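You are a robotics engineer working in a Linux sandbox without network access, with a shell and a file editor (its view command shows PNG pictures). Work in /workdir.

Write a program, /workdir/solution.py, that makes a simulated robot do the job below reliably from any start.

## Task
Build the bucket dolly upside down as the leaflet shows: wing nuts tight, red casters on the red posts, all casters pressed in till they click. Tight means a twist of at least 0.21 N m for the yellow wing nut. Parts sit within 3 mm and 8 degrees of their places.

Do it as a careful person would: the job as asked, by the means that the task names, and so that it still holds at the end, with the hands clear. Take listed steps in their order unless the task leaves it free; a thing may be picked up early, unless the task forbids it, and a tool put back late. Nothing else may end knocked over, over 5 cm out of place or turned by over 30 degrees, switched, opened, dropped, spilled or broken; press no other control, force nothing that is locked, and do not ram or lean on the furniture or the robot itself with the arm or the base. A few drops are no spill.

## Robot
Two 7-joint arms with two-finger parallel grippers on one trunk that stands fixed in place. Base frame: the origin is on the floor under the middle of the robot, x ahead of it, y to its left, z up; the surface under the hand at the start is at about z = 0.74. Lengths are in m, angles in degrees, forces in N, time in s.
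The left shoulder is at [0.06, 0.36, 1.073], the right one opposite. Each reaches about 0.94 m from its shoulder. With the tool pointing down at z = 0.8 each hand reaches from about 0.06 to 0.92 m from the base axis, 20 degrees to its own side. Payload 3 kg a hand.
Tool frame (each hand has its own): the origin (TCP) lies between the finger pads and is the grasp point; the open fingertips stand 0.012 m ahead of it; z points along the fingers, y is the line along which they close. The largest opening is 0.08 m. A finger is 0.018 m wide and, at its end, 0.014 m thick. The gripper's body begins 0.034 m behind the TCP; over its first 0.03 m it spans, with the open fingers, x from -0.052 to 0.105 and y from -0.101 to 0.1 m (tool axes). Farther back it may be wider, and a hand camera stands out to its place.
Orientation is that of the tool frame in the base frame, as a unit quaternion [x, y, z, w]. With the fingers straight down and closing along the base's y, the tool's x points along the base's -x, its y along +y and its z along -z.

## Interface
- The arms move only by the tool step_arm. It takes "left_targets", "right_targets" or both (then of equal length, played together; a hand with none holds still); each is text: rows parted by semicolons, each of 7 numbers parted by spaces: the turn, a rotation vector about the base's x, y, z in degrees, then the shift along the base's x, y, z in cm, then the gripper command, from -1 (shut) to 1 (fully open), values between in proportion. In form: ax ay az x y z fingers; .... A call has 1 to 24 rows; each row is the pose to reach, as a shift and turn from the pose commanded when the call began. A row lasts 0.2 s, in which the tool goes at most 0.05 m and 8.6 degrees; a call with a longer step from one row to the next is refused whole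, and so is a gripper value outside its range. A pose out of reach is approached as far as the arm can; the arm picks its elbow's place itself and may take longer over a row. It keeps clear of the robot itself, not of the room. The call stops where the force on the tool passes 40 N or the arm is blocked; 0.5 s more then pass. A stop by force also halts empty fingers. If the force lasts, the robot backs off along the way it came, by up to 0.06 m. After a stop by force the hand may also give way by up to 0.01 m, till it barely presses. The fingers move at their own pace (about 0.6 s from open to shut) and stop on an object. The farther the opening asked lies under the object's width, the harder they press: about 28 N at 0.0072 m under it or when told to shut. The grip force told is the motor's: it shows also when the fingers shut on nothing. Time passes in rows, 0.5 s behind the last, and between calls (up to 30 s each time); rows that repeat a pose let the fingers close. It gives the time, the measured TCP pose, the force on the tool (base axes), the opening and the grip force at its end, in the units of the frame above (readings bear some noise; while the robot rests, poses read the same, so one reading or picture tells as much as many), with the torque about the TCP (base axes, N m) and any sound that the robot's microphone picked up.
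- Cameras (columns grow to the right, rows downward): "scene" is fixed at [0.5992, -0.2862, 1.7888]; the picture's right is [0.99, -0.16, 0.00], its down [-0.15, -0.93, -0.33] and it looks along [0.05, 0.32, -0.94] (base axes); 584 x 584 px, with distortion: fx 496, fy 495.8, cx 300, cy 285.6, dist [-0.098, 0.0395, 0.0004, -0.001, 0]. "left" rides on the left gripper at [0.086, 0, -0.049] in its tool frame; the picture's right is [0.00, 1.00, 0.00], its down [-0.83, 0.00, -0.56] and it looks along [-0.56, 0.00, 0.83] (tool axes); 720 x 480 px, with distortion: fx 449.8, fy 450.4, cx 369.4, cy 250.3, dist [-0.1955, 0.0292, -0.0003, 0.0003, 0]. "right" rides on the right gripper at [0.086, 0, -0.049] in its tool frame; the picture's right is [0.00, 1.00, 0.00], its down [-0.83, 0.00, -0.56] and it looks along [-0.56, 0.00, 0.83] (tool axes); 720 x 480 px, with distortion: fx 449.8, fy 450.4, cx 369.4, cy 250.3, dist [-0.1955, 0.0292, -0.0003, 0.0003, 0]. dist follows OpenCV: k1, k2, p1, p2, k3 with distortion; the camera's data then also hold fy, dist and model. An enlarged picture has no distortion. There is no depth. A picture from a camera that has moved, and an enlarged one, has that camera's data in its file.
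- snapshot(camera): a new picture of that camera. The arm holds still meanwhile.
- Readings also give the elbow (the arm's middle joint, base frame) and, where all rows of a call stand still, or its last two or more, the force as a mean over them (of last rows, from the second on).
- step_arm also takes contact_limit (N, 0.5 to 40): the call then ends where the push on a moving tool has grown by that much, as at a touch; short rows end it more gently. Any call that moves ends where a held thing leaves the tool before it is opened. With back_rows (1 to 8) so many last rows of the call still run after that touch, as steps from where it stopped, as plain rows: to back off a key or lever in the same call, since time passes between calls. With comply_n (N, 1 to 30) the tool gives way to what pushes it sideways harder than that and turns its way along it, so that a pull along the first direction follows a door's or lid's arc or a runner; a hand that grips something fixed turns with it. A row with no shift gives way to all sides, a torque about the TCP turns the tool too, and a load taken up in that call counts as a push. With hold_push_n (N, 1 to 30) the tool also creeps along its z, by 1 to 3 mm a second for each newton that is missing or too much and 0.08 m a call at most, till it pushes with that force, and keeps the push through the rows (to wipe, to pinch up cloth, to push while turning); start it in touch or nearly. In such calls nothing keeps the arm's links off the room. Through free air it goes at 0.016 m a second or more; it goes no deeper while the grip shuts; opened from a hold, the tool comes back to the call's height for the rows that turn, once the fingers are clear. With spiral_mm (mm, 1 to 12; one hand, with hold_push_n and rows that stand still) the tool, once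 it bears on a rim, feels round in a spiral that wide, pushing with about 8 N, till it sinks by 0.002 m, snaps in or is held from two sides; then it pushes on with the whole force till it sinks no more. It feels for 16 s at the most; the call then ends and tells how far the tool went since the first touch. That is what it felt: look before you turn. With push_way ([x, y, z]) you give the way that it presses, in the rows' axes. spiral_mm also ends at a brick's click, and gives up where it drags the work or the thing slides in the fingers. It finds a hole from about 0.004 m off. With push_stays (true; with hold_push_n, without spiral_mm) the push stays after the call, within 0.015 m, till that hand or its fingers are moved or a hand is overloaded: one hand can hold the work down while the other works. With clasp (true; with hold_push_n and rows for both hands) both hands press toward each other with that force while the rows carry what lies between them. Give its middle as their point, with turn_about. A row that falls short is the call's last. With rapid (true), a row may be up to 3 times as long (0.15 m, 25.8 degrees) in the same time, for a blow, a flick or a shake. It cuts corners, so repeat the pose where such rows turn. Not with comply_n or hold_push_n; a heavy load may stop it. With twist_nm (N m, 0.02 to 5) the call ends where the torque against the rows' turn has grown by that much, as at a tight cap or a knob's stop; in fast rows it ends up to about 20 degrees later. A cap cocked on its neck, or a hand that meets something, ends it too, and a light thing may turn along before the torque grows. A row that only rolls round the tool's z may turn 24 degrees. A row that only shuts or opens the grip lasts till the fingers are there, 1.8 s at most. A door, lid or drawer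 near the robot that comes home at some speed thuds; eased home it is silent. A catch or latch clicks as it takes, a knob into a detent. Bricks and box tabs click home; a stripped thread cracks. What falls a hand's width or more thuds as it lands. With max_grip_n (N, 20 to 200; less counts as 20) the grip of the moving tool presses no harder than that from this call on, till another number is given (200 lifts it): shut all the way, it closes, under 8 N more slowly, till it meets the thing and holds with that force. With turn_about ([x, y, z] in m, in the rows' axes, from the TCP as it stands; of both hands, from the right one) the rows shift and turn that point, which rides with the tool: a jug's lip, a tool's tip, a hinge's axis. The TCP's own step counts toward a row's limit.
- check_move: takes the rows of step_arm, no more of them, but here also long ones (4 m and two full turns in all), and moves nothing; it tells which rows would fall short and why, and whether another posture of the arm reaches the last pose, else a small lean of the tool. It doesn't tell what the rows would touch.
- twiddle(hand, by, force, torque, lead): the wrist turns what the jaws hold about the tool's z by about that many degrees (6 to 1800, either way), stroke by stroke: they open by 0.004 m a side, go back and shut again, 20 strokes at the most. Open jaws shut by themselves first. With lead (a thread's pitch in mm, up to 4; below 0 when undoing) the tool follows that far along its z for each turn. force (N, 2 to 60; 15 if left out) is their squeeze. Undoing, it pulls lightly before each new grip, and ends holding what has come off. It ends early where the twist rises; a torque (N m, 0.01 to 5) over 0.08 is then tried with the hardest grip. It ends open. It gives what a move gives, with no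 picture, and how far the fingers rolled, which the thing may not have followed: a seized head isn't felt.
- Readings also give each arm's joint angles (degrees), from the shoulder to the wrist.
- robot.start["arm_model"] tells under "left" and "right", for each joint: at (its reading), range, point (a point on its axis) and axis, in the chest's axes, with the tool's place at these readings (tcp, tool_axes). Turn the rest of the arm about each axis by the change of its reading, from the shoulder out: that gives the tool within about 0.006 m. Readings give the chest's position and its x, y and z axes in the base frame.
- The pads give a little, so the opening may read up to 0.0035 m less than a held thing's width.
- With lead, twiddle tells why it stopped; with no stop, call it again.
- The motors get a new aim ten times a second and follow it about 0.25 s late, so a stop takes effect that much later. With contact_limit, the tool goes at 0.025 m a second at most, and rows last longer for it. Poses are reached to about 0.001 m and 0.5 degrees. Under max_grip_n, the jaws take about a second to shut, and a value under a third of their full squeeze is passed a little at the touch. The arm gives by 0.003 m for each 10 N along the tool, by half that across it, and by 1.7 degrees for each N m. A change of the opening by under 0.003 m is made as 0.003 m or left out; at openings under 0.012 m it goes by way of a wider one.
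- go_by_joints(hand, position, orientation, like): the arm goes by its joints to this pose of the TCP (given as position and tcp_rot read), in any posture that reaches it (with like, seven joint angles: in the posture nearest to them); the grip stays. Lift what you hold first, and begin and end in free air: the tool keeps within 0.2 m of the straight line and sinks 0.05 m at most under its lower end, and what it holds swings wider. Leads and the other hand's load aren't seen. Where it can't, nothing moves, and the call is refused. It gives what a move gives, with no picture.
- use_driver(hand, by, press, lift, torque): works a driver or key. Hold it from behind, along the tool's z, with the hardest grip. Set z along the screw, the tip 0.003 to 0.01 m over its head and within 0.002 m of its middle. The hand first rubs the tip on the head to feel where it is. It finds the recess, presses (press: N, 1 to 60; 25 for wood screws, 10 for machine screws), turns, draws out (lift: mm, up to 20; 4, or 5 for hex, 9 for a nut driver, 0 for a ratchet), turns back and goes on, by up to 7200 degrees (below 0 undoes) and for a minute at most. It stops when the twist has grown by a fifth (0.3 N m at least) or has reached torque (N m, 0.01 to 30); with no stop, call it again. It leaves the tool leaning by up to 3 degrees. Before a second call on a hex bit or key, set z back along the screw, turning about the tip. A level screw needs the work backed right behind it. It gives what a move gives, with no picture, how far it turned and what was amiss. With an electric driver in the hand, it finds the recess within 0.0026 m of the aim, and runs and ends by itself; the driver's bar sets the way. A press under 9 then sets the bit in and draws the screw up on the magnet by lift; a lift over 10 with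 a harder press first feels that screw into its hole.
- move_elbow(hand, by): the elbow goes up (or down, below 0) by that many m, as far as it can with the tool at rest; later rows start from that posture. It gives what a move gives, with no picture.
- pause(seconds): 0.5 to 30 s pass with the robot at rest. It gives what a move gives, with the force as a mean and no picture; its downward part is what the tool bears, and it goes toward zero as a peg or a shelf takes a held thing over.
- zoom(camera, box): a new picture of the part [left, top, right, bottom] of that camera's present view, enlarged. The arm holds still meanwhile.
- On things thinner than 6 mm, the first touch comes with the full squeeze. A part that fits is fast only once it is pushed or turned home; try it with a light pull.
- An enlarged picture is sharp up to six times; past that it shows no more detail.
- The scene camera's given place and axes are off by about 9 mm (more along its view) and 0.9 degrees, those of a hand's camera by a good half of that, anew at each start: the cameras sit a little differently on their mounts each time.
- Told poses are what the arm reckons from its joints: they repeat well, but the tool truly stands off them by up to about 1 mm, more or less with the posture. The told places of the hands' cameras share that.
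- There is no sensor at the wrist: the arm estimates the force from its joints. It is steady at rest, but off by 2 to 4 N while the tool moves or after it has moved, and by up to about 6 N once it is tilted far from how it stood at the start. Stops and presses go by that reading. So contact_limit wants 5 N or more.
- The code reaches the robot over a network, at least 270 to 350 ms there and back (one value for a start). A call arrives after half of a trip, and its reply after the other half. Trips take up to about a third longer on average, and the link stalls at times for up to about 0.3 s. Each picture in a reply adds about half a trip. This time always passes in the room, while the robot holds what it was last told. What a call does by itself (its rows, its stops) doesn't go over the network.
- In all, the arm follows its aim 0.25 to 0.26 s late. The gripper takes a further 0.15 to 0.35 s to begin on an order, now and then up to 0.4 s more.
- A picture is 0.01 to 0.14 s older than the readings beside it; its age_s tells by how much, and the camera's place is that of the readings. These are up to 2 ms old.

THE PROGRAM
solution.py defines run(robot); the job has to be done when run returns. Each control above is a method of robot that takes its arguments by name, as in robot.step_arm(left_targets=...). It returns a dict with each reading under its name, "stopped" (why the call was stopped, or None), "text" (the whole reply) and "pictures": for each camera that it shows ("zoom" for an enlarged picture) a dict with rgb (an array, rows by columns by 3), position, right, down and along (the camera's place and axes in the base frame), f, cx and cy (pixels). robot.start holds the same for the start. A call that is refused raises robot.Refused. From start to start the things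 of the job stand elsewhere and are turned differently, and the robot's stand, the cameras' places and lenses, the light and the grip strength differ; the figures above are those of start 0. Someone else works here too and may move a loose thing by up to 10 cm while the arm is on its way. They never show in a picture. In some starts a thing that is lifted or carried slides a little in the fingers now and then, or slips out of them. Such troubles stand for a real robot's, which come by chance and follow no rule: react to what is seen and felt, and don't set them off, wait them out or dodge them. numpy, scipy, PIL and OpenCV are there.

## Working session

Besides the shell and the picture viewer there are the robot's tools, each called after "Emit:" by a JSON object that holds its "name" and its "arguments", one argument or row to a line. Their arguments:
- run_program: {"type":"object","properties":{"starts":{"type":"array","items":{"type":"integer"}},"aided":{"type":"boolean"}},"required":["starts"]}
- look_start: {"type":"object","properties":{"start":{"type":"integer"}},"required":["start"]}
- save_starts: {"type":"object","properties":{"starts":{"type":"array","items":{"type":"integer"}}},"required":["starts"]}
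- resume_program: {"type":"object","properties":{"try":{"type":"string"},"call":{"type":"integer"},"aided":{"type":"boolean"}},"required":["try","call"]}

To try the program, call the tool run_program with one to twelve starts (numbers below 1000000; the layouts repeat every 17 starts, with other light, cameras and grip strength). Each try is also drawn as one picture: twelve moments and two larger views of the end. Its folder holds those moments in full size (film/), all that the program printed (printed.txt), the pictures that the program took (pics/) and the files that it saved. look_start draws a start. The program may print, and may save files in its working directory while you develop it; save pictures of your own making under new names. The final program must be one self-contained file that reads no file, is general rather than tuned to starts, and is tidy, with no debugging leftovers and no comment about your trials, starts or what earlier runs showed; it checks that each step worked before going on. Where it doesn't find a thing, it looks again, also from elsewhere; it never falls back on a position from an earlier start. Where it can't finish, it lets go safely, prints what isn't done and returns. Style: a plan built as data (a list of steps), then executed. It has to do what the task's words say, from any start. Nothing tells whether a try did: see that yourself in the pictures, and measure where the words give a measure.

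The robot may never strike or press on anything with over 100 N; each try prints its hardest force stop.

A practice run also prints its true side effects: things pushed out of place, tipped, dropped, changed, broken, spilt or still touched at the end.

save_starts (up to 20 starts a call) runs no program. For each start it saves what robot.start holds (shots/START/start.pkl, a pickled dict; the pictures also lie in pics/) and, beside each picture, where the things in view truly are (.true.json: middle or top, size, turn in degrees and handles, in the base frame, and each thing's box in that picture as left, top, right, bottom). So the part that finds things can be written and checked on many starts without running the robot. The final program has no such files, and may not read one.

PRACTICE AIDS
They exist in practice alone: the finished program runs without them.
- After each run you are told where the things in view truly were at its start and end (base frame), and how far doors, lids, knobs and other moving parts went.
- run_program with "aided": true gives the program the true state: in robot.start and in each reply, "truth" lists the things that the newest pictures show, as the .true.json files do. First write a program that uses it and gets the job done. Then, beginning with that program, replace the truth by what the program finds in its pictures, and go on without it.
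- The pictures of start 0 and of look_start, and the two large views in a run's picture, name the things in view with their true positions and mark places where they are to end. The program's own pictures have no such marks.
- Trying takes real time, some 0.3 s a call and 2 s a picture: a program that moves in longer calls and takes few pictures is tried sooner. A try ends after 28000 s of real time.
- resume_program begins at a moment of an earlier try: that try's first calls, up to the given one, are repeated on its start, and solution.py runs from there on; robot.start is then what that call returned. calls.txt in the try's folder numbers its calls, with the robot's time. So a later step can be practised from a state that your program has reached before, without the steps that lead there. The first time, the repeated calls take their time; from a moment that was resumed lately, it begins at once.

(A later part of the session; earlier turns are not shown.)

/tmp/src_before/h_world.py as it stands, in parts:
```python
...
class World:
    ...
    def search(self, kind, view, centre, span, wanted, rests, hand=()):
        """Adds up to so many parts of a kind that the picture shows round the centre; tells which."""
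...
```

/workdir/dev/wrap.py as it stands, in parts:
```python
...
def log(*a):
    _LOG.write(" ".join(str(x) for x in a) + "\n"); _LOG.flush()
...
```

Emit:
{"name": "run_program", "arguments": {
  "starts": [249,250,251,252,253,254,255,256,257,258]
}}

```text
start 249: the program ran to its end; ended at 1232 s after 546 calls; force stops 1, the hardest at 40 N; side effects: none; picture: runs/039_start249/film.png
truly, at the start (base frame, m): dolly base middle [0.661, -0.097, 0.773], turned -179.0 degrees; three-armed brace middle [0.81, 0.17, 0.755], turned -90.0 degrees; white caster socket middle [0.87, 0.286, 0.756], turned 50.0 degrees; white caster socket middle [0.651, 0.219, 0.76], turned -151.0 degrees; white caster socket middle [0.6, 0.12, 0.76], turned -90.0 degrees; white caster socket middle [0.751, 0.274, 0.756], turned 1.0 degrees; white caster socket middle [0.561, 0.209, 0.756], turned -89.0 degrees; yellow wing nut middle [0.7, 0.28, 0.749], turned 107.0 degrees; yellow wing nut middle [0.581, 0.285, 0.749], turned 26.0 degrees; yellow wing nut middle [0.705, 0.12, 0.753], turned 0.0 degrees; grey caster middle [0.595, -0.354, 0.791], turned -88.0 degrees; red caster middle [0.675, -0.325, 0.76], turned -174.0 degrees; grey caster middle [0.746, -0.436, 0.756], turned -147.0 degrees; grey caster middle [0.822, -0.374, 0.759], turned 70.0 degrees; red caster middle [0.893, -0.399, 0.756], turned 118.0 degrees; teal caster tray middle [0.723, -0.347, 0.757], turned -88.0 degrees
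truly, at the end (base frame, m): dolly base middle [0.685, -0.107, 0.773], turned 175.0 degrees; three-armed brace middle [0.685, -0.11, 0.787], turned 175.0 degrees; white caster socket middle [0.616, 0.021, 0.798], turned -85.0 degrees; white caster socket middle [0.81, -0.147, 0.798], turned -5.0 degrees; yellow wing nut middle [0.738, -0.07, 0.791], turned 58.0 degrees; yellow wing nut middle [0.638, -0.061, 0.791], turned -7.0 degrees; yellow wing nut middle [0.681, -0.152, 0.791], turned -31.0 degrees; grey caster middle [0.809, -0.158, 0.831], turned -94.0 degrees; red caster middle [0.608, 0.014, 0.831], turned -140.0 degrees; grey caster middle [0.664, -0.234, 0.831], turned -154.0 degrees; grey caster middle [0.544, -0.13, 0.831], turned -154.0 degrees; red caster middle [0.763, 0.008, 0.831], turned 175.0 degrees
The dolly is built.

start 250: the program ran to its end; ended at 1253 s after 558 calls; force stops 0; side effects: none; picture: runs/039_start250/film.png
truly, at the start (base frame, m): dolly base middle [0.742, -0.144, 0.773], turned -88.0 degrees; three-armed brace middle [0.825, 0.104, 0.755], turned -85.0 degrees; white caster socket middle [0.559, 0.178, 0.756], turned 127.0 degrees; white caster socket middle [0.83, 0.237, 0.756], turned 148.0 degrees; white caster socket middle [0.6, 0.07, 0.76], turned -90.0 degrees; white caster socket middle [0.616, 0.235, 0.756], turned 109.0 degrees; white caster socket middle [0.62, 0.137, 0.76], turned 39.0 degrees; yellow wing nut middle [0.731, 0.119, 0.753], turned -13.0 degrees; yellow wing nut middle [0.558, 0.109, 0.749], turned -96.0 degrees; yellow wing nut middle [0.705, 0.07, 0.753], turned 0.0 degrees; grey caster middle [0.598, -0.392, 0.791], turned -90.0 degrees; red caster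 middle [0.753, -0.364, 0.762], turned 160.0 degrees; grey caster middle [0.821, -0.495, 0.756], turned -177.0 degrees; grey caster middle [0.903, -0.451, 0.76], turned 170.0 degrees; red caster middle [0.855, -0.348, 0.762], turned 81.0 degrees; grey socket tray middle [0.73, 0.119, 0.748], turned -90.0 degrees
truly, at the end (base frame, m): dolly base middle [0.725, -0.152, 0.773], turned -94.0 degrees; three-armed brace middle [0.704, -0.164, 0.787], turned 146.0 degrees; white caster socket middle [0.744, -0.283, 0.798], turned 141.0 degrees; white caster socket middle [0.763, -0.026, 0.798], turned 32.0 degrees; yellow wing nut middle [0.687, -0.099, 0.791], turned -55.0 degrees; yellow wing nut middle [0.77, -0.155, 0.791], turned -114.0 degrees; yellow wing nut middle [0.679, -0.199, 0.791], turned 10.0 degrees; grey caster middle [0.762, -0.037, 0.831], turned -95.0 degrees; red caster middle [0.587, -0.224, 0.831], turned -169.0 degrees; grey caster middle [0.836, -0.16, 0.831], turned 176.0 degrees; grey caster middle [0.735, -0.276, 0.831], turned 146.0 degrees; red caster middle [0.598, -0.066, 0.831], turned -169.0 degrees
lay the brace over the studs: the fingers met something on their way to the brace
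The dolly is built.

start 251: the program ran to its end; ended at 1134 s after 493 calls; force stops 2, the hardest at 40 N; side effects: none; picture: runs/039_start251/film.png
truly, at the start (base frame, m): dolly base middle [0.788, -0.074, 0.773], turned 90.0 degrees; three-armed brace middle [0.81, 0.22, 0.755], turned -90.0 degrees; white caster socket middle [0.584, 0.21, 0.76], turned 86.0 degrees; white caster socket middle [0.732, 0.315, 0.756], turned 127.0 degrees; white caster socket middle [0.6, 0.17, 0.76], turned -90.0 degrees; white caster socket middle [0.653, 0.317, 0.756], turned 136.0 degrees; white caster socket middle [0.68, 0.228, 0.76], turned 133.0 degrees; yellow wing nut middle [0.778, 0.317, 0.749], turned 170.0 degrees; yellow wing nut middle [0.604, 0.323, 0.749], turned -115.0 degrees; yellow wing nut middle [0.705, 0.17, 0.753], turned 0.0 degrees; grey caster middle [0.602, -0.298, 0.791], turned -90.0 degrees; red caster middle [0.664, -0.37, 0.757], turned 68.0 degrees; grey caster middle [0.755, -0.389, 0.758], turned 170.0 degrees; grey caster middle [0.799, -0.289, 0.791], turned 165.0 degrees; red caster middle [0.858, -0.298, 0.791], turned -90.0 degrees; teal caster tray middle [0.73, -0.295, 0.757], turned -90.0 degrees
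truly, at the end (base frame, m): dolly base middle [0.686, -0.021, 0.773], turned 82.0 degrees; three-armed brace middle [0.685, -0.022, 0.787], turned 82.0 degrees; white caster socket middle [0.64, -0.144, 0.798], turned 91.0 degrees; white caster socket middle [0.796, -0.116, 0.798], turned -2.0 degrees; white caster socket middle [0.817, 0.041, 0.798], turned 144.0 degrees; white caster socket middle [0.565, -0.005, 0.798], turned 133.0 degrees; yellow wing nut middle [0.72, -0.077, 0.791], turned 114.0 degrees; yellow wing nut middle [0.641, -0.015, 0.791], turned -159.0 degrees; yellow wing nut middle [0.734, 0.023, 0.791], turned -32.0 degrees; grey caster middle [0.673, 0.099, 0.831], turned -97.0 degrees; red caster middle [0.807, 0.045, 0.831], turned 158.0 degrees; grey caster middle [0.554, -0.006, 0.831], turned -172.0 degrees; grey caster middle [0.629, -0.143, 0.831], turned 172.0 degrees; red caster middle [0.794, -0.127, 0.831], turned -98.0 degrees
The dolly is built.

start 252: the program ran to its end; ended at 1347 s after 578 calls; force stops 2, the hardest at 40 N; side effects: none; picture: runs/039_start252/film.png
truly, at the start (base frame, m): dolly base middle [0.814, -0.093, 0.773], turned -91.0 degrees; three-armed brace middle [0.86, 0.17, 0.755], turned -90.0 degrees; white caster socket middle [0.737, 0.265, 0.756], turned 149.0 degrees; white caster socket middle [0.65, 0.17, 0.76], turned -90.0 degrees; white caster socket middle [0.65, 0.12, 0.76], turned -90.0 degrees; white caster socket middle [0.693, 0.156, 0.76], turned 179.0 degrees; white caster socket middle [0.797, 0.264, 0.756], turned -140.0 degrees; yellow wing nut middle [0.657, 0.289, 0.749], turned 57.0 degrees; yellow wing nut middle [0.755, 0.17, 0.753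], turned 0.0 degrees; yellow wing nut middle [0.755, 0.12, 0.753], turned 0.0 degrees; grey caster middle [0.652, -0.348, 0.791], turned -90.0 degrees; red caster middle [0.813, -0.378, 0.77], turned 5.0 degrees; grey caster middle [0.815, -0.414, 0.759], turned 70.0 degrees; grey caster middle [0.946, -0.269, 0.755], turned 26.0 degrees; red caster middle [0.846, -0.303, 0.766], turned -154.0 degrees; teal caster tray middle [0.78, -0.345, 0.757], turned -90.0 degrees
truly, at the end (base frame, m): dolly base middle [0.736, -0.146, 0.773], turned -98.0 degrees; three-armed brace middle [0.737, -0.147, 0.787], turned -98.0 degrees; white caster socket middle [0.857, -0.163, 0.798], turned -127.0 degrees; yellow wing nut middle [0.687, -0.19, 0.791], turned 71.0 degrees; yellow wing nut middle [0.702, -0.09, 0.791], turned -31.0 degrees; yellow wing nut middle [0.781, -0.152, 0.791], turned -135.0 degrees; grey caster middle [0.781, -0.034, 0.831], turned -99.0 degrees; red caster middle [0.608, -0.217, 0.831], turned -68.0 degrees; grey caster middle [0.846, -0.161, 0.831], turned 167.0 degrees; grey caster middle [0.736, -0.273, 0.831], turned 157.0 degrees; red caster middle [0.617, -0.046, 0.831], turned 157.0 degrees
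stand the casters in the sockets, red on red: the grey caster doesn't go into its place
The dolly is built.

start 253: the program ran to its end; ended at 1175 s after 518 calls; force stops 0; side effects: none; picture: runs/039_start253/film.png
truly, at the start (base frame, m): dolly base middle [0.748, -0.021, 0.773], turned -89.0 degrees; three-armed brace middle [0.81, 0.27, 0.755], turned -90.0 degrees; white caster socket middle [0.647, 0.368, 0.756], turned 34.0 degrees; white caster socket middle [0.572, 0.369, 0.756], turned -8.0 degrees; white caster socket middle [0.6, 0.22, 0.76], turned -90.0 degrees; white caster socket middle [0.657, 0.301, 0.76], turned -25.0 degrees; white caster socket middle [0.718, 0.389, 0.756], turned -107.0 degrees; yellow wing nut middle [0.799, 0.385, 0.749], turned -104.0 degrees; yellow wing nut middle [0.72, 0.301, 0.753], turned -30.0 degrees; yellow wing nut middle [0.705, 0.22, 0.753], turned 0.0 degrees; grey caster middle [0.602, -0.248, 0.791], turned -90.0 degrees; red caster middle [0.666, -0.248, 0.791], turned -90.0 degrees; grey caster middle [0.755, -0.329, 0.755], turned -41.0 degrees; grey caster middle [0.794, -0.248, 0.791], turned -90.0 degrees; red caster middle [0.899, -0.298, 0.763], turned 154.0 degrees; grey socket tray middle [0.73, 0.27, 0.748], turned -90.0 degrees
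truly, at the end (base frame, m): dolly base middle [0.679, -0.075, 0.773], turned -93.0 degrees; three-armed brace middle [0.681, -0.075, 0.787], turned -93.0 degrees; white caster socket middle [0.701, -0.205, 0.798], turned 39.0 degrees; white caster socket middle [0.801, -0.081, 0.798], turned -108.0 degrees; yellow wing nut middle [0.635, -0.123, 0.791], turned -139.0 degrees; yellow wing nut middle [0.64, -0.023, 0.791], turned -88.0 degrees; yellow wing nut middle [0.724, -0.078, 0.791], turned -3.0 degrees; grey caster middle [0.717, 0.041, 0.831], turned -78.0 degrees; red caster middle [0.564, 0.0, 0.831], turned -78.0 degrees; grey caster middle [0.69, -0.204, 0.831], turned 177.0 degrees; grey caster middle [0.804, -0.092, 0.831], turned -78.0 degrees; red caster middle [0.553, -0.159, 0.831], turned -93.0 degrees
The dolly is built.

start 254: the program ran to its end; ended at 1146 s after 514 calls; force stops 1, the hardest at 40 N; side effects: none; picture: runs/039_start254/film.png
truly, at the start (base frame, m): dolly base middle [0.754, -0.058, 0.773], turned -90.0 degrees; three-armed brace middle [0.809, 0.22, 0.755], turned -90.0 degrees; white caster socket middle [0.83, 0.337, 0.756], turned -1.0 degrees; white caster socket middle [0.6, 0.22, 0.76], turned -90.0 degrees; white caster socket middle [0.6, 0.17, 0.76], turned -90.0 degrees; white caster socket middle [0.629, 0.273, 0.76], turned -23.0 degrees; white caster socket middle [0.585, 0.283, 0.76], turned -102.0 degrees; yellow wing nut middle [0.72, 0.29, 0.753], turned -48.0 degrees; yellow wing nut middle [0.641, 0.317, 0.749], turned -14.0 degrees; yellow wing nut middle [0.705, 0.17, 0.753], turned 0.0 degrees; grey caster middle [0.602, -0.298, 0.791], turned -90.0 degrees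; red caster middle [0.693, -0.288, 0.76], turned 159.0 degrees; grey caster middle [0.676, -0.381, 0.756], turned -19.0 degrees; grey caster middle [0.794, -0.298, 0.791], turned -90.0 degrees; red caster middle [0.876, -0.271, 0.766], turned -177.0 degrees; grey socket tray middle [0.73, 0.22, 0.748], turned -90.0 degrees
truly, at the end (base frame, m): dolly base middle [0.705, -0.083, 0.773], turned -95.0 degrees; three-armed brace middle [0.707, -0.084, 0.787], turned -95.0 degrees; white caster socket middle [0.576, -0.15, 0.798], turned -5.0 degrees; white caster socket middle [0.745, 0.043, 0.798], turned -95.0 degrees; white caster socket middle [0.59, 0.008, 0.798], turned -95.0 degrees; white caster socket middle [0.721, -0.213, 0.798], turned -15.0 degrees; white caster socket middle [0.826, -0.094, 0.798], turned -100.0 degrees; yellow wing nut middle [0.658, -0.129, 0.791], turned -75.0 degrees; yellow wing nut middle [0.749, -0.087, 0.791], turned -45.0 degrees; yellow wing nut middle [0.667, -0.029, 0.791], turned -22.0 degrees; grey caster middle [0.744, 0.032, 0.831], turned -95.0 degrees; red caster middle [0.58, 0.011, 0.831], turned 161.0 degrees; grey caster middle [0.711, -0.218, 0.831], turned -155.0 degrees; grey caster middle [0.825, -0.105, 0.831], turned -95.0 degrees; red caster middle [0.567, -0.157, 0.831], turned -140.0 degrees
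tighten wing nut 1: the left arm fell short
The dolly is built.

start 255: the program ran to its end; ended at 1215 s after 526 calls; force stops 0; side effects: none; picture: runs/039_start255/film.png
truly, at the start (base frame, m): dolly base middle [0.737, -0.006, 0.773], turned 3.0 degrees; three-armed brace middle [0.81, 0.27, 0.755], turned -90.0 degrees; white caster socket middle [0.847, 0.375, 0.756], turned -90.0 degrees; white caster socket middle [0.69, 0.387, 0.756], turned 63.0 degrees; white caster socket middle [0.6, 0.22, 0.76], turned -90.0 degrees; white caster socket middle [0.617, 0.269, 0.76], turned 17.0 degrees; white caster socket middle [0.556, 0.254, 0.756], turned 74.0 degrees; yellow wing nut middle [0.575, 0.385, 0.749], turned -83.0 degrees; yellow wing nut middle [0.743, 0.384, 0.749], turned 135.0 degrees; yellow wing nut middle [0.705, 0.22, 0.753], turned 0.0 degrees; grey caster middle [0.602, -0.248, 0.791], turned -90.0 degrees; red caster middle [0.806, -0.344, 0.756], turned 5.0 degrees; grey caster middle [0.726, -0.271, 0.759], turned 46.0 degrees; grey caster middle [0.834, -0.248, 0.76], turned 0.0 degrees; red caster middle [0.917, -0.274, 0.756], turned -45.0 degrees; teal caster tray middle [0.73, -0.245, 0.757], turned -90.0 degrees
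truly, at the end (base frame, m): dolly base middle [0.683, 0.024, 0.773], turned -2.0 degrees; three-armed brace middle [0.694, 0.003, 0.787], turned -122.0 degrees; white caster socket middle [0.758, -0.101, 0.798], turned -92.0 degrees; white caster socket middle [0.812, 0.048, 0.798], turned -21.0 degrees; yellow wing nut middle [0.685, 0.069, 0.791], turned -127.0 degrees; yellow wing nut middle [0.631, -0.016, 0.791], turned 104.0 degrees; yellow wing nut middle [0.732, -0.02, 0.791], turned -28.0 degrees; grey caster middle [0.817, 0.038, 0.831], turned -63.0 degrees; red caster middle [0.747, -0.104, 0.831], turned -167.0 degrees; grey caster middle [0.545, 0.057, 0.831], turned 178.0 degrees; grey caster middle [0.677, 0.149, 0.831], turned 163.0 degrees; red caster middle [0.591, -0.103, 0.831], turned -136.0 degrees
bring far parts nearer: the red caster isn't where it was
The dolly is built.

start 256: the program ran to its end; ended at 1224 s after 537 calls; force stops 0; side effects: none; picture: runs/039_start256/film.png
truly, at the start (base frame, m): dolly base middle [0.686, -0.046, 0.773], turned -92.0 degrees; three-armed brace middle [0.824, 0.21, 0.755], turned -92.0 degrees; white caster socket middle [0.757, 0.338, 0.756], turned 113.0 degrees; white caster socket middle [0.601, 0.267, 0.76], turned -158.0 degrees; white caster socket middle [0.613, 0.168, 0.76], turned -92.0 degrees; white caster socket middle [0.562, 0.335, 0.756], turned -92.0 degrees; white caster socket middle [0.622, 0.338, 0.756], turned 16.0 degrees; yellow wing nut middle [0.726, 0.287, 0.753], turned 0.0 degrees; yellow wing nut middle [0.735, 0.242, 0.753], turned -167.0 degrees; yellow wing nut middle [0.718, 0.164, 0.753], turned -2.0 degrees; grey caster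 middle [0.603, -0.295, 0.791], turned -93.0 degrees; red caster middle [0.708, -0.38, 0.756], turned -144.0 degrees; grey caster middle [0.731, -0.303, 0.791], turned -93.0 degrees; grey caster middle [0.795, -0.306, 0.791], turned -93.0 degrees; red caster middle [0.858, -0.31, 0.791], turned -93.0 degrees; teal caster tray middle [0.731, -0.3, 0.757], turned -93.0 degrees
truly, at the end (base frame, m): dolly base middle [0.686, -0.069, 0.773], turned -100.0 degrees; three-armed brace middle [0.688, -0.07, 0.787], turned -100.0 degrees; white caster socket middle [0.693, -0.202, 0.798], turned 108.0 degrees; yellow wing nut middle [0.731, -0.077, 0.791], turned -58.0 degrees; yellow wing nut middle [0.637, -0.112, 0.791], turned 146.0 degrees; yellow wing nut middle [0.653, -0.013, 0.791], turned -45.0 degrees; grey caster middle [0.805, -0.101, 0.831], turned -99.0 degrees; red caster middle [0.544, -0.134, 0.831], turned -144.0 degrees; grey caster middle [0.734, 0.041, 0.831], turned -99.0 degrees; grey caster middle [0.698, -0.191, 0.831], turned 66.0 degrees; red caster middle [0.577, 0.018, 0.831], turned -100.0 degrees
set the wing nuts on the studs: the nut isn't where it was
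stand the casters in the sockets, red on red: stopped in row 5 (right hand): the held thing left the tool; the commanded pose is now the measured one
stand the casters in the sockets, red on red: stopped in row 4 (right hand): the held thing left the tool; the commanded pose is now the measured one
The dolly is built.

start 257: the program ran to its end; ended at 1193 s after 511 calls; force stops 0; side effects: none; picture: runs/039_start257/film.png
truly, at the start (base frame, m): dolly base middle [0.793, -0.103, 0.773], turned -96.0 degrees; three-armed brace middle [0.86, 0.17, 0.755], turned -90.0 degrees; white caster socket middle [0.65, 0.22, 0.76], turned -90.0 degrees; white caster socket middle [0.65, 0.17, 0.76], turned -90.0 degrees; white caster socket middle [0.65, 0.12, 0.76], turned -90.0 degrees; white caster socket middle [0.764, 0.183, 0.76], turned 41.0 degrees; white caster socket middle [0.702, 0.151, 0.76], turned -99.0 degrees; yellow wing nut middle [0.697, 0.286, 0.749], turned 32.0 degrees; yellow wing nut middle [0.793, 0.284, 0.749], turned 134.0 degrees; yellow wing nut middle [0.755, 0.12, 0.753], turned 0.0 degrees; grey caster middle [0.648, -0.345, 0.791], turned -94.0 degrees; red caster middle [0.725, -0.432, 0.757], turned -168.0 degrees; grey caster middle [0.726, -0.362, 0.76], turned 78.0 degrees; grey caster middle [0.841, -0.392, 0.761], turned -110.0 degrees; red caster middle [0.951, -0.325, 0.76], turned 165.0 degrees; teal caster tray middle [0.776, -0.351, 0.757], turned -94.0 degrees
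truly, at the end (base frame, m): dolly base middle [0.731, -0.155, 0.773], turned -104.0 degrees; three-armed brace middle [0.732, -0.154, 0.787], turned -104.0 degrees; white caster socket middle [0.593, -0.203, 0.798], turned -97.0 degrees; yellow wing nut middle [0.774, -0.165, 0.791], turned 116.0 degrees; yellow wing nut middle [0.702, -0.096, 0.791], turned 83.0 degrees; yellow wing nut middle [0.678, -0.193, 0.791], turned 97.0 degrees; grey caster middle [0.789, -0.048, 0.831], turned -88.0 degrees; red caster middle [0.621, -0.043, 0.831], turned 151.0 degrees; grey caster middle [0.719, -0.292, 0.831], turned -148.0 degrees; grey caster middle [0.838, -0.184, 0.831], turned -179.0 degrees; red caster middle [0.596, -0.213, 0.831], turned -73.0 degrees
The dolly is built.

start 258: the program ran to its end; ended at 1156 s after 523 calls; force stops 2, the hardest at 40 N; side effects: none; picture: runs/039_start258/film.png
truly, at the start (base frame, m): dolly base middle [0.71, -0.149, 0.773], turned 177.0 degrees; three-armed brace middle [0.81, 0.12, 0.755], turned -90.0 degrees; white caster socket middle [0.661, 0.234, 0.756], turned -171.0 degrees; white caster socket middle [0.715, 0.114, 0.76], turned 139.0 degrees; white caster socket middle [0.6, 0.07, 0.76], turned -90.0 degrees; white caster socket middle [0.65, 0.17, 0.76], turned -90.0 degrees; white caster socket middle [0.642, 0.087, 0.76], turned -104.0 degrees; yellow wing nut middle [0.584, 0.132, 0.753], turned 67.0 degrees; yellow wing nut middle [0.727, 0.237, 0.749], turned -40.0 degrees; yellow wing nut middle [0.705, 0.07, 0.753], turned 0.0 degrees; grey caster middle [0.602, -0.398, 0.791], turned -90.0 degrees; red caster middle [0.811, -0.497, 0.756], turned 116.0 degrees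; grey caster middle [0.729, -0.426, 0.76], turned -114.0 degrees; grey caster middle [0.794, -0.398, 0.791], turned -90.0 degrees; red caster middle [0.858, -0.398, 0.791], turned -90.0 degrees; grey socket tray middle [0.73, 0.12, 0.748], turned -90.0 degrees
truly, at the end (base frame, m): dolly base middle [0.718, -0.153, 0.773], turned 173.0 degrees; three-armed brace middle [0.716, -0.155, 0.787], turned 173.0 degrees; yellow wing nut middle [0.712, -0.198, 0.791], turned 47.0 degrees; yellow wing nut middle [0.772, -0.118, 0.791], turned -60.0 degrees; yellow wing nut middle [0.673, -0.106, 0.791], turned -42.0 degrees; grey caster middle [0.84, -0.208, 0.831], turned -97.0 degrees; red caster middle [0.644, -0.029, 0.831], turned -142.0 degrees; grey caster middle [0.576, -0.168, 0.831], turned -173.0 degrees; grey caster middle [0.702, -0.285, 0.831], turned -97.0 degrees; red caster middle [0.82, -0.048, 0.831], turned -36.0 degrees
set the wing nuts on the studs: the nut isn't where it was
tighten wing nut 1: stopped in row 4 (right hand): the force on the tool passed its limit at 40 N (the readings are from after the stop); the commanded pose is now the measured one
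The dolly is built.
```

```bash
cd /workdir && cp dev/solution_036.py solution.py; for r in runs/039_start*; do grep -H -n "passed its limit" $r/log.txt | grep -v TROUBLE | sed 's/the force on the tool passed its limit at 40 N (the readings are from after the/40N/' | cut -c10-260; done; echo; grep -n -B22 -A10 "TROUBLE" runs/039_start254/log.txt | cut -c1-330
```

```text
start249/log.txt:607:    #540 step r 1 {} stopped in row 1 (right hand): 40N snap p [0.5436, -0.1298, 0.8878] yaw 60.2 F [-1.0, 2.6, 2.5] Tz -0.02 w 0.0
start251/log.txt:494:    #446 step r 1 {} stopped in row 1 (right hand): 40N snap p [0.5513, -0.0051, 0.8876] yaw 75.3 F [-2.3, -1.6, 2.7] Tz 0.01 w 0.0009
start251/log.txt:504:    #455 step r 1 {} stopped in row 1 (right hand): 40N snap p [0.6271, -0.144, 0.8877] yaw 74.9 F [0.6, -2.7, 1.3] Tz 0.09 w 0.0
start252/log.txt:639:    #555 step r 1 {} stopped in row 1 (right hand): 40N snap p [0.6193, -0.0391, 0.889] yaw 45.0 F [2.5, -1.3, 2.4] Tz -0.07 w 0.0
start252/log.txt:647:    #562 step r 1 {} stopped in row 1 (right hand): 40N snap p [0.6149, -0.2149, 0.8889] yaw 45.0 F [0.7, -1.9, 2.9] Tz -0.12 w 0.0
start254/log.txt:538:    #489 step r 1 {} stopped in row 1 (right hand): 40N snap p [0.5821, 0.0193, 0.8892] yaw 59.9 F [-0.5, 1.2, 2.9] Tz -0.26 w 0.01
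start258/log.txt:186:    #168 step r 4 {'hold_push_n': 21.0} stopped in row 4 (right hand): 40N  p [0.6925, -0.2058, 0.8021] yaw 99.5 F [-1.6, -0.1, 2.1] Tz 0.01 w 0.0148
start258/log.txt:580:    #517 step r 1 {} stopped in row 1 (right hand): 40N snap p [0.5791, -0.1617, 0.8894] yaw 60.0 F [-0.3, 0.7, 2.3] Tz 0.1 w 0.0092

143-  review base:0.78 | base [662.2, -85.2, 739.6] yaw -91.6 tilt 0.0 [0s]
144-  seen nut q 0.93 [720.0, -86.6, 783.2] yaw 141.7 tilt 0.2  hand yaw 141.1
145-    #132 step l 4 {'contact_limit': 8.0}   p [0.7197, -0.0878, 0.803] yaw -38.4 F [-0.3, -0.8, -0.1] Tz -0.08 w 0.0378
146-    shut w 0.0148 F [0.7, -0.2, 0.1]
147-    #134 step l 4 {'hold_push_n': 21.0}   p [0.7216, -0.0887, 0.8032] yaw -38.4 F [-6.4, 5.0, 20.2] Tz -0.05 w 0.0148
148-    #135 step l 16 {'twist_nm': 0.3, 'hold_push_n': 21.0}   p [0.722, -0.0886, 0.8022] yaw 140.8 F [-4.7, 2.9, 20.9] Tz -0.1 w 0.0148
149-    #138 snapshot {'camera': 'left'}
150-  review base:0.77 | base [663.7, -86.5, 739.4] yaw -91.8 tilt 0.0 [0s]
151-  seen nut q 0.93 [721.5, -88.2, 782.5] yaw 141.4 tilt 0.2  hand yaw 140.9
152-    #141 step l 4 {'contact_limit': 8.0}   p [0.722, -0.0884, 0.8017] yaw -38.7 F [0.5, -0.9, 0.0] Tz -0.06 w 0.0378
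153-    shut w 0.0148 F [0.6, -1.6, 0.0]
154-    #143 step l 4 {'hold_push_n': 21.0}   p [0.724, -0.09, 0.8022] yaw -38.5 F [-6.5, 4.3, 21.6] Tz -0.06 w 0.0148
155-    #144 step l 16 {'twist_nm': 0.3, 'hold_push_n': 21.0}   p [0.7254, -0.0908, 0.8017] yaw 140.8 F [-2.0, -1.1, 19.6] Tz 0.07 w 0.0146
156-    #147 snapshot {'camera': 'left'}
157-  review base:0.76 | base [667.0, -87.9, 739.4] yaw -92.2 tilt 0.0 [1s]
158-  seen nut q 0.88 [725.1, -89.9, 782.1] yaw 145.8 tilt 0.2  hand yaw 140.9
159-    #150 step l 4 {'contact_limit': 8.0}   p [0.7255, -0.0901, 0.8013] yaw -34.6 F [0.5, 0.1, 0.5] Tz -0.02 w 0.0377
160-    shut w 0.0148 F [0.5, 0.4, 0.2]
161-    #152 step l 4 {'hold_push_n': 21.0}   p [0.728, -0.092, 0.8016] yaw -34.7 F [-4.3, 4.2, 18.3] Tz -0.11 w 0.0148
162-    #153 step l 16 {'twist_nm': 0.3, 'hold_push_n': 21.0} stopped in row 3 (left hand): the torque grew by the amount asked; the commanded pose is now the measured one  p [0.7284, -0.0921, 0.8018] yaw -41.8 F [-0.5, 0.9, 0.5] Tz 0.01 w 0.0146
163-    #154 step l 5 {'twist_nm': 0.5, 'hold_push_n': 21.0}   p [0.7292, -0.0933, 0.8017] yaw -47.9 F [-2.4, 0.5, 15.1] Tz 0.1 w 0.0145
164-      TEXT time_s: 369.8 | left_position: [0.7292, -0.0933, 0.8017] | left_tcp_rot: [0.406, 0.914, -0.004, 0.011] | left_ft_force: [-2.4, 0.5, 15.1] | left_ft_torque: [0.02, 0.03, 0.1] | left_width: 0.0145 | left_gripper_force: 38.1 | left_joint angles: [33.5, 79.2, 1.9, 29.4, -1.7, 70.1, -13.5] | left_elbow: [0.33, 0.1779, 
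165:  TROUBLE the left arm fell short
166-== get clear [call 154, t 370, real 776, cpu 64, mb 353]
167-== find the parts [call 156, t 374, real 782, cpu 64, mb 353]
168-    #158 go_b l 1 {'hand': 'left', 'like': [0.0, 14.0, 0.0, 108.0, 0.0, 58.0, -45.0]}   p [0.6806, 0.36, 1.0305] yaw -45.2 F [0.1, 0.5, -0.9] Tz 0.08 w 0.0235 J [0.8, 14.4, -0.9, 105.7, 0.4, 59.8, -45.4]
169-    #160 snapshot {'camera': 'scene'}
170-    #161 zoom {'camera': 'scene', 'box': [256, 192, 483, 419]}
171-    #162 zoom {'camera': 'scene', 'box': [215, 100, 428, 313]}
172-    #163 zoom {'camera': 'scene', 'box': [299, 294, 546, 541]}
173-== tighten wing nut 1 [call 163, t 383, real 802, cpu 69, mb 353]
174-  room right -83 217
175-    #164 go_b r 1 {'hand': 'right', 'like': [0.0, 14.0, 0.0, 108.0, 0.0, 58.0, -45.0]}   p [0.68, -0.3585, 1.0296] yaw 45.2 F [-0.8, 1.3, -1.3] Tz -0.24 w 0.0798 J [-2.6, 14.4, 2.9, 105.8, -1.1, 59.8, -44.3]
```

```bash
cd /workdir && grep -n -B14 -A22 "TROUBLE stopped" runs/039_start258/log.txt | cut -c1-300
```

```text
173-    shut w 0.0148 F [0.4, -0.1, 0.3]
174-    #154 snapshot {'camera': 'right'}
175-  review base:0.84 | base [692.2, -148.3, 739.9] yaw 176.2 tilt 0.0 [0s]
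176-  seen nut q 0.81 [688.3, -206.5, 783.9] yaw -73.0 tilt 0.2  hand yaw -80.1
177-    #157 step r 4 {'contact_limit': 8.0}   p [0.6889, -0.2069, 0.8024] yaw 107.1 F [-0.3, -0.7, 1.4] Tz 0.14 w 0.0377
178-    shut w 0.0148 F [-0.9, -0.6, 1.4]
179-    #159 step r 4 {'hold_push_n': 21.0}   p [0.6899, -0.2066, 0.8028] yaw 107.1 F [-7.1, -2.9, 21.9] Tz 0.13 w 0.0148
180-    #160 step r 16 {'twist_nm': 0.3, 'hold_push_n': 21.0}   p [0.6903, -0.205, 0.8023] yaw -80.8 F [-2.2, 1.3, 20.9] Tz -0.08 w 0.0148
181-    #163 snapshot {'camera': 'right'}
182-  review base:0.81 | base [694.3, -148.1, 739.8] yaw 176.4 tilt 0.0 [0s]
183-  seen nut q 0.88 [690.6, -206.7, 782.9] yaw -80.6 tilt 0.2  hand yaw -80.9
184-    #166 step r 4 {'contact_limit': 8.0}   p [0.6908, -0.2061, 0.8023] yaw 99.5 F [-0.1, 0.1, 1.4] Tz 0.01 w 0.0377
185-    shut w 0.0148 F [-1.4, -0.2, 2.1]
186-    #168 step r 4 {'hold_push_n': 21.0} stopped in row 4 (right hand): the force on the tool passed its limit at 40 N (the readings are from after the  p [0.6925, -0.2058, 0.8021] yaw 99.5 F [-1.6, -0.1, 2.1] Tz 0.01 w 0.0148
187:  TROUBLE stopped in row 4 (right hand): the force on the tool passed its limit at 40 N (the readings are from after the stop); the commanded pose is now the measured one
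188-== get clear [call 168, t 405, real 886, cpu 99, mb 434]
189-== find the parts [call 170, t 408, real 891, cpu 99, mb 434]
190-    #172 snapshot {'camera': 'scene'}
191-    #173 zoom {'camera': 'scene', 'box': [225, 159, 467, 401]}
192-    #174 zoom {'camera': 'scene', 'box': [138, 88, 369, 319]}
193-    #175 zoom {'camera': 'scene', 'box': [320, 237, 571, 488]}
194-== tighten wing nut 1 [call 175, t 413, real 908, cpu 104, mb 434]
195-  room right -91 209
196-    #176 go_b r 1 {'hand': 'right', 'like': [0.0, 14.0, 0.0, 108.0, 0.0, 58.0, -45.0]}   p [0.6799, -0.3619, 1.031] yaw 44.9 F [-0.7, 1.1, -0.4] Tz -0.05 w 0.0237 J [-0.1, 14.3, -0.1, 105.8, 0.1, 59.8, -45.2]
197-    #178 snapshot {'camera': 'right'}
198-  review base:0.73 | base [695.7, -147.6, 739.9] yaw 176.6 tilt 0.0 [1s]
199-  seen nut q 0.91 [692.3, -205.3, 783.0] yaw -79.8 tilt 0.3  hand yaw 99.8
200-    #180 step r 4 {'contact_limit': 8.0}   p [0.6932, -0.2042, 0.8017] yaw 100.3 F [0.2, -0.3, 1.2] Tz -0.04 w 0.0377
201-    shut w 0.0152 F [1.0, -0.2, 1.3]
202-    #182 step r 4 {'hold_push_n': 21.0}   p [0.6933, -0.2042, 0.8014] yaw 100.3 F [-5.3, -0.8, 19.6] Tz -0.07 w 0.0152
203-    #183 step r 16 {'twist_nm': 0.3, 'hold_push_n': 21.0}   p [0.6936, -0.2064, 0.8002] yaw -81.6 F [-3.3, -5.7, 19.4] Tz -0.02 w 0.0152
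204-    #186 snapshot {'camera': 'right'}
205-  review base:0.83 | base [696.4, -147.7, 739.8] yaw 176.8 tilt 0.0 [0s]
206-  seen nut q 0.89 [693.2, -206.7, 781.8] yaw -81.1 tilt 0.4  hand yaw -81.5
207-    #189 step r 4 {'contact_limit': 8.0}   p [0.6934, -0.2071, 0.8014] yaw 99.1 F [0.3, 0.5, 1.7] Tz 0.21 w 0.0381
208-    shut w 0.0152 F [0.5, 0.2, 1.7]
209-    #191 step r 4 {'hold_push_n': 21.0}   p [0.6943, -0.2071, 0.8014] yaw 99.1 F [-5.4, -2.2, 20.5] Tz 0.17 w 0.0152
```

```bash
cd /workdir && cat > /tmp/nt.py <<'EOF'
import re,glob
for f in sorted(glob.glob('runs/039_start*/log.txt')):
    L=open(f).read().split('\n'); blocks=[]; cur=None
    for l in L:
        if l.startswith('=='):
            cur=[l] if 'tighten' in l else None
            if cur: blocks.append(cur)
        elif cur is not None: cur.append(l)
    out=[]
    for b in blocks:
        if any('TROUBLE' in l for l in b): continue
        tw=[l for l in b if 'twist_nm' in l][-2:]
        seen=[l for l in b if 'seen nut' in l][-1]
        m=re.search(r'\[[^,]*, [^,]*, ([\d.]+)\] yaw ([-\d.]+).*hand yaw ([-\d.]+)',seen)
        lag=(float(m[2])-float(m[3])+90)%180-90
        s=[]
        for l in tw:
            mm=re.search(r'yaw ([-\d.]+) F .* Tz ([-\d.]+) w ([\d.]+)',l)
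            s.append(f"{'S' if 'grew' in l else '-'}{float(mm[2]):+.2f}/w{float(mm[3])*1e3:.0f}")
        out.append(f"{' '.join(s)} z{m[1]} lag{lag:.0f}")
    print(f[14:17],' | '.join(out))
EOF
python /tmp/nt.py; sed -n '/== tighten wing nut 2/,/== tighten wing nut 3/p' runs/039_start250/log.txt | tail -22 | cut -c1-260
```

```text
249 S-0.01/w15 -+0.26/w15 z781.7 lag26 | S+0.04/w15 -+0.41/w16 z780.9 lag34 | S-0.12/w15 -+0.19/w15 z781.2 lag33
250 S+0.12/w15 -+0.16/w15 z781.5 lag28 | S+0.15/w15 -+0.41/w15 z782.0 lag30 | S+0.26/w15 -+0.18/w15 z781.6 lag28
251 S-0.02/w15 S-0.13/w15 z782.2 lag30 | S+0.09/w15 S+0.21/w15 z781.4 lag32 | S+0.20/w15 -+0.51/w15 z782.3 lag26
252 S+0.08/w15 -+0.15/w15 z781.8 lag19 | S-0.18/w15 -+0.25/w15 z781.6 lag23 | S-0.06/w15 S+0.14/w15 z782.1 lag27
253 S+0.25/w14 -+0.39/w15 z780.3 lag30 | S+0.05/w15 S+0.25/w15 z780.1 lag32 | S+0.04/w15 S+0.03/w15 z780.2 lag32
254 S-0.06/w14 --0.08/w15 z781.6 lag24 | S-0.28/w15 -+0.00/w15 z781.6 lag20 | S-0.24/w14 -+0.04/w15 z781.5 lag20
255 S+0.07/w15 S+0.25/w15 z781.7 lag31 | S+0.00/w15 -+0.37/w15 z781.6 lag27 | S+0.01/w15 -+0.24/w15 z781.9 lag26
256 S-0.07/w15 -+0.41/w15 z780.6 lag33 | S+0.01/w15 -+0.38/w15 z781.6 lag28 | S+0.05/w15 S+0.28/w15 z781.4 lag26
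257 S+0.12/w15 S+0.18/w15 z781.7 lag28 | S-0.07/w15 S+0.21/w15 z781.9 lag30 | S-0.05/w15 -+0.22/w15 z781.7 lag27
258 S+0.02/w15 -+0.31/w15 z781.1 lag30 | S-0.09/w14 -+0.07/w14 z781.8 lag23 | S+0.17/w14 -+0.49/w15 z781.7 lag27
    shut w 0.0148 F [0.4, 0.0, -0.1]
    #233 step r 4 {'hold_push_n': 19.74}   p [0.6704, -0.1019, 0.8032] yaw 167.7 F [-7.6, -3.1, 21.1] Tz 0.03 w 0.0148
    #234 step r 20 {'twist_nm': 0.3, 'hold_push_n': 19.74}   p [0.6706, -0.1001, 0.802] yaw -72.0 F [-4.6, 1.3, 19.4] Tz 0.11 w 0.0148
    #237 snapshot {'camera': 'right'}
  review base:0.74 | base [698.1, -152.0, 739.9] yaw -92.2 tilt 0.0 [1s]
  seen nut q 0.88 [671.2, -101.4, 782.7] yaw -71.9 tilt 0.1  hand yaw -72.1
    #240 step r 4 {'contact_limit': 8.0}   p [0.6714, -0.101, 0.8017] yaw 108.2 F [0.3, 0.8, -0.4] Tz 0.15 w 0.0376
    shut w 0.0148 F [-0.4, 0.8, -0.4]
    #242 step r 4 {'hold_push_n': 19.92}   p [0.6729, -0.1003, 0.8022] yaw 108.2 F [-5.4, -1.1, 19.1] Tz 0.04 w 0.0148
    #243 step r 16 {'twist_nm': 0.3, 'hold_push_n': 19.92}   p [0.6728, -0.0998, 0.8017] yaw -72.0 F [-4.6, 0.9, 19.4] Tz -0.02 w 0.0148
    #246 snapshot {'camera': 'right'}
  review base:0.73 | base [700.0, -151.6, 740.2] yaw -92.5 tilt 0.0 [1s]
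  seen nut q 0.90 [673.4, -100.7, 782.6] yaw -72.5 tilt 0.1  hand yaw -72.0
    #249 step r 4 {'contact_limit': 8.0}   p [0.6731, -0.1005, 0.8012] yaw 107.5 F [-0.5, 0.6, 1.3] Tz 0.14 w 0.0376
    shut w 0.0148 F [-0.7, 0.5, 2.3]
    #251 step r 4 {'hold_push_n': 19.86}   p [0.6743, -0.1003, 0.8015] yaw 107.5 F [-7.4, -2.4, 21.0] Tz 0.13 w 0.0148
    #252 step r 15 {'twist_nm': 0.3, 'hold_push_n': 19.86} stopped in row 15 (right hand): the torque grew by the amount asked; the commanded pose is now the measured on  p [0.6751, -0.1019, 0.8015] yaw -70.5 F [-0.6, 2.0, 0.4] Tz 0.15 w 0.0148
    #253 step r 5 {'twist_nm': 0.5, 'hold_push_n': 19.86}   p [0.6772, -0.1001, 0.8015] yaw -83.5 F [-5.6, -1.8, 19.3] Tz 0.41 w 0.0152
    #256 snapshot {'camera': 'right'}
  review base:0.73 | base [702.7, -150.2, 740.0] yaw -93.6 tilt 0.0 [1s]
  seen nut q 0.89 [676.9, -98.8, 782.0] yaw -54.1 tilt 0.1  hand yaw -84.4
== tighten wing nut 3 [call 256, t 626, real 1342, cpu 103, mb 359]
```

```bash
cd /workdir && ls . dev | head -120 | tr '\n' ' '; echo; ls runs | sed 's/_start.*//' | uniq -c | tr '\n' ';'; grep -l -i "twiddle\|twist" runs/0[012]*/solution.py | sed 's/_start.*//' | uniq | tr '\n' ' '
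```

```text
.: NOTES.md dev log.txt pics runs shots solution.py src start0  dev: build.sh cal014.pkl cam0.pkl collect.py common.py dims.py dims2.py dims3.py e1.py e10.py e11.py e12.py e13.py e14.py e2.py e3.py e4.py e5.py e6.py e7.py e8.py e9.py ends.py lg.sh mini.py mini2.py mkw.py mont.py sc0.png sc1.png sc2.png short.sh sim_a.txt sim_b.txt sim_new.txt sim_old.txt solution_036.py src_027 src_031 src_033 src_035 src_036 sub.py t1.py t10.py t11.py t12.py t13.py t14.py t15.py t16.py t17.py t18.py t19.py t2.py t20.py t21.py t22.py t23.py t24.py t25.py t26.py t27.py t28.py t29.py t3.py t30.py t31.py t32.py t33.py t34.py t35.py t36.py t37.py t38.py t39.py t4.py t40.py t41.py t42.py t43.py t5.py t6.py t7.py t8.py t9.py tab.py v.png v1.png v2.png world0.pkl world1.pkl world10.pkl world11.pkl world12.pkl world13.pkl world14.pkl world15.pkl world16.pkl world2.pkl world3.pkl world4.pkl world5.pkl world6.pkl world7.pkl world8.pkl world9.pkl wrap.py 
      1 002;      4 003;      1 004;      1 005;      1 006;      1 007;      1 008;      1 009;      1 010;      1 011;      1 012;      1 013;      6 014;      1 015;      1 016;      2 017;      1 018;      2 019;      2 020;     11 021;      2 023;      4 024;      6 025;      1 026;      8 027;      1 028;      1 029;      1 030;      9 031;     12 032;     10 033;      1 034;     10 035;     10 036;      1 037;      1 038;     10 039;runs/005 runs/006 runs/007 runs/014 runs/015 runs/016 runs/017 runs/018 runs/019 runs/020 runs/021 runs/023 runs/024 runs/025 runs/026 runs/027 runs/028 runs/029 
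```

```bash
cd /workdir; for r in 005 006 007 008; do echo "--- $r"; head -c 2500 runs/${r}_start*/printed.txt; done
```

```text
--- 005
--- 006
--- 007
--- 008
```

```bash
cd /workdir; grep -n "^== \(drop the sockets\|tighten\)" runs/039_start254/log.txt | head -6; grep -n "^== \(drop the sockets\|tighten\)" runs/039_start252/log.txt | head -5; grep -n "def turning_room" -A32 src/i_plan.py; grep -n "class Seated" -A25 src/h_world.py
```

```text
122:== tighten wing nut 1 [call 98, t 238, real 512, cpu 58, mb 353]
173:== tighten wing nut 1 [call 163, t 383, real 802, cpu 69, mb 353]
187:== tighten wing nut 2 [call 175, t 411, real 844, cpu 70, mb 353]
225:== tighten wing nut 3 [call 225, t 532, real 1080, cpu 75, mb 353]
270:== drop the sockets into the posts [call 285, t 668, real 1345, cpu 80, mb 353]
289:== drop the sockets into the posts [call 299, t 693, real 1384, cpu 83, mb 353]
126:== tighten wing nut 1 [call 103, t 283, real 670, cpu 68, mb 355]
177:== tighten wing nut 2 [call 168, t 426, real 980, cpu 73, mb 355]
215:== tighten wing nut 3 [call 218, t 550, real 1228, cpu 79, mb 355]
261:== drop the sockets into the posts [call 278, t 692, real 1524, cpu 85, mb 355]
280:== drop the sockets into the posts [call 292, t 719, real 1568, cpu 88, mb 355]
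399:    def turning_room(self, nut, point, opening):
400-        """The arm that can turn farthest with its upright tool at the point over a nut, and its lowest and highest yaw."""
401-        relief, ranges = Relief(self.world.heights([nut])), []
402-        for arm in self.arms:
403-            yaws = heading(point - arm.shoulder) + TWIST_MIDDLE * arm.side + np.arange(-150, 151, 10)
404-            tools = np.array([pose(pointing(yaw), point) for yaw in yaws])
405-            labels, count = ndimage.label(np.isfinite(self.strain(arm, relief, tools, opening - 2 * FINGER_SLACK)))
406-            for run in (yaws[labels == k + 1] for k in range(count)):
407-                ranges.append((np.ptp(run) + 100 * arm.posture(tools[0]).slack - 30 * self.way_cost(arm, tools).min(), arm, run))
408-        if not ranges or np.ptp(max(ranges, key=lambda entry: entry[0])[2]) < 190:
409-            raise Trouble("no hand has room to turn the nut")
410-        _, arm, run = max(ranges, key=lambda entry: entry[0])
411-        return arm, run[0], run[-1]
412-
413-    def route(self, arm, goal, width, load):
414-        """Rows that lead over everything to the goal, low and with a load over the table; None if the joints allow no way."""
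415-        relief, on_table = Relief(self.world.heights()), distance_inside(self.world.table)
416-        best, least = None, np.inf
417-        for rise in np.arange(0, 0.31, 0.025):
418-            start, end = (arm.raised(tool, min(arm.pose[2, 3], goal[2, 3]) + rise) for tool in (arm.pose, goal))
419-            for way in arm.swings(start, end):
420-                inside = on_table[ROOM.cells(way[:, :3, 3])]
421-                cost = rise + 5 * (load is not None) * max(min(0.09, inside[0], inside[-1]) - inside.min() - 0.005, 0)
422-                if cost >= least:
423-                    continue
424-                tools = np.array([blend(a, b, share) for a, b in zip(way, way[1:]) for share in (0, 1 / 3, 2 / 3)] + [end])
425-                rooms = [relief.finger_room(tools, width)[1], relief.body_room(arm, tools)]
426-                if load is not None:
427-                    rooms.append(relief.above(relief.wide, carried(tools @ load.within, evenly(SHAPES[load.kind].points, 80))))
428-                if np.min(rooms) > 13 * MM:
429-                    up = [] if start is arm.pose else straight(arm.pose, start) + [start]
430-                    best, least = up + list(way[1:]) + ([] if end is goal else [end] + straight(end, goal)), cost
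431-            if least <= rise:
55:class Seated(Thing):
56-    """A part that goes where the base goes."""
57-
58-    def __init__(self, kind, at, base):
59-        self.base = base
60-        super().__init__(kind, at)
61-
62-    @property
63-    def at(self):
64-        return self.base.at @ self.on_base
65-
66-    @at.setter
67-    def at(self, at):
68-        self.on_base = inverse(self.base.at) @ at
69-
70-
71-def distance_inside(mask):
72-    return cv2.distanceTransform(np.uint8(mask), cv2.DIST_L2, 5) * ROOM.step
73-
74-
75-def slid_to(at, point, eye, height):
76-    """The pose moved along the line of sight till that point of it has the height."""
77-    return shift(*(on_plane(point, eye, height) - point)) @ at
78-
79-
80-def doubt_of(at):
```

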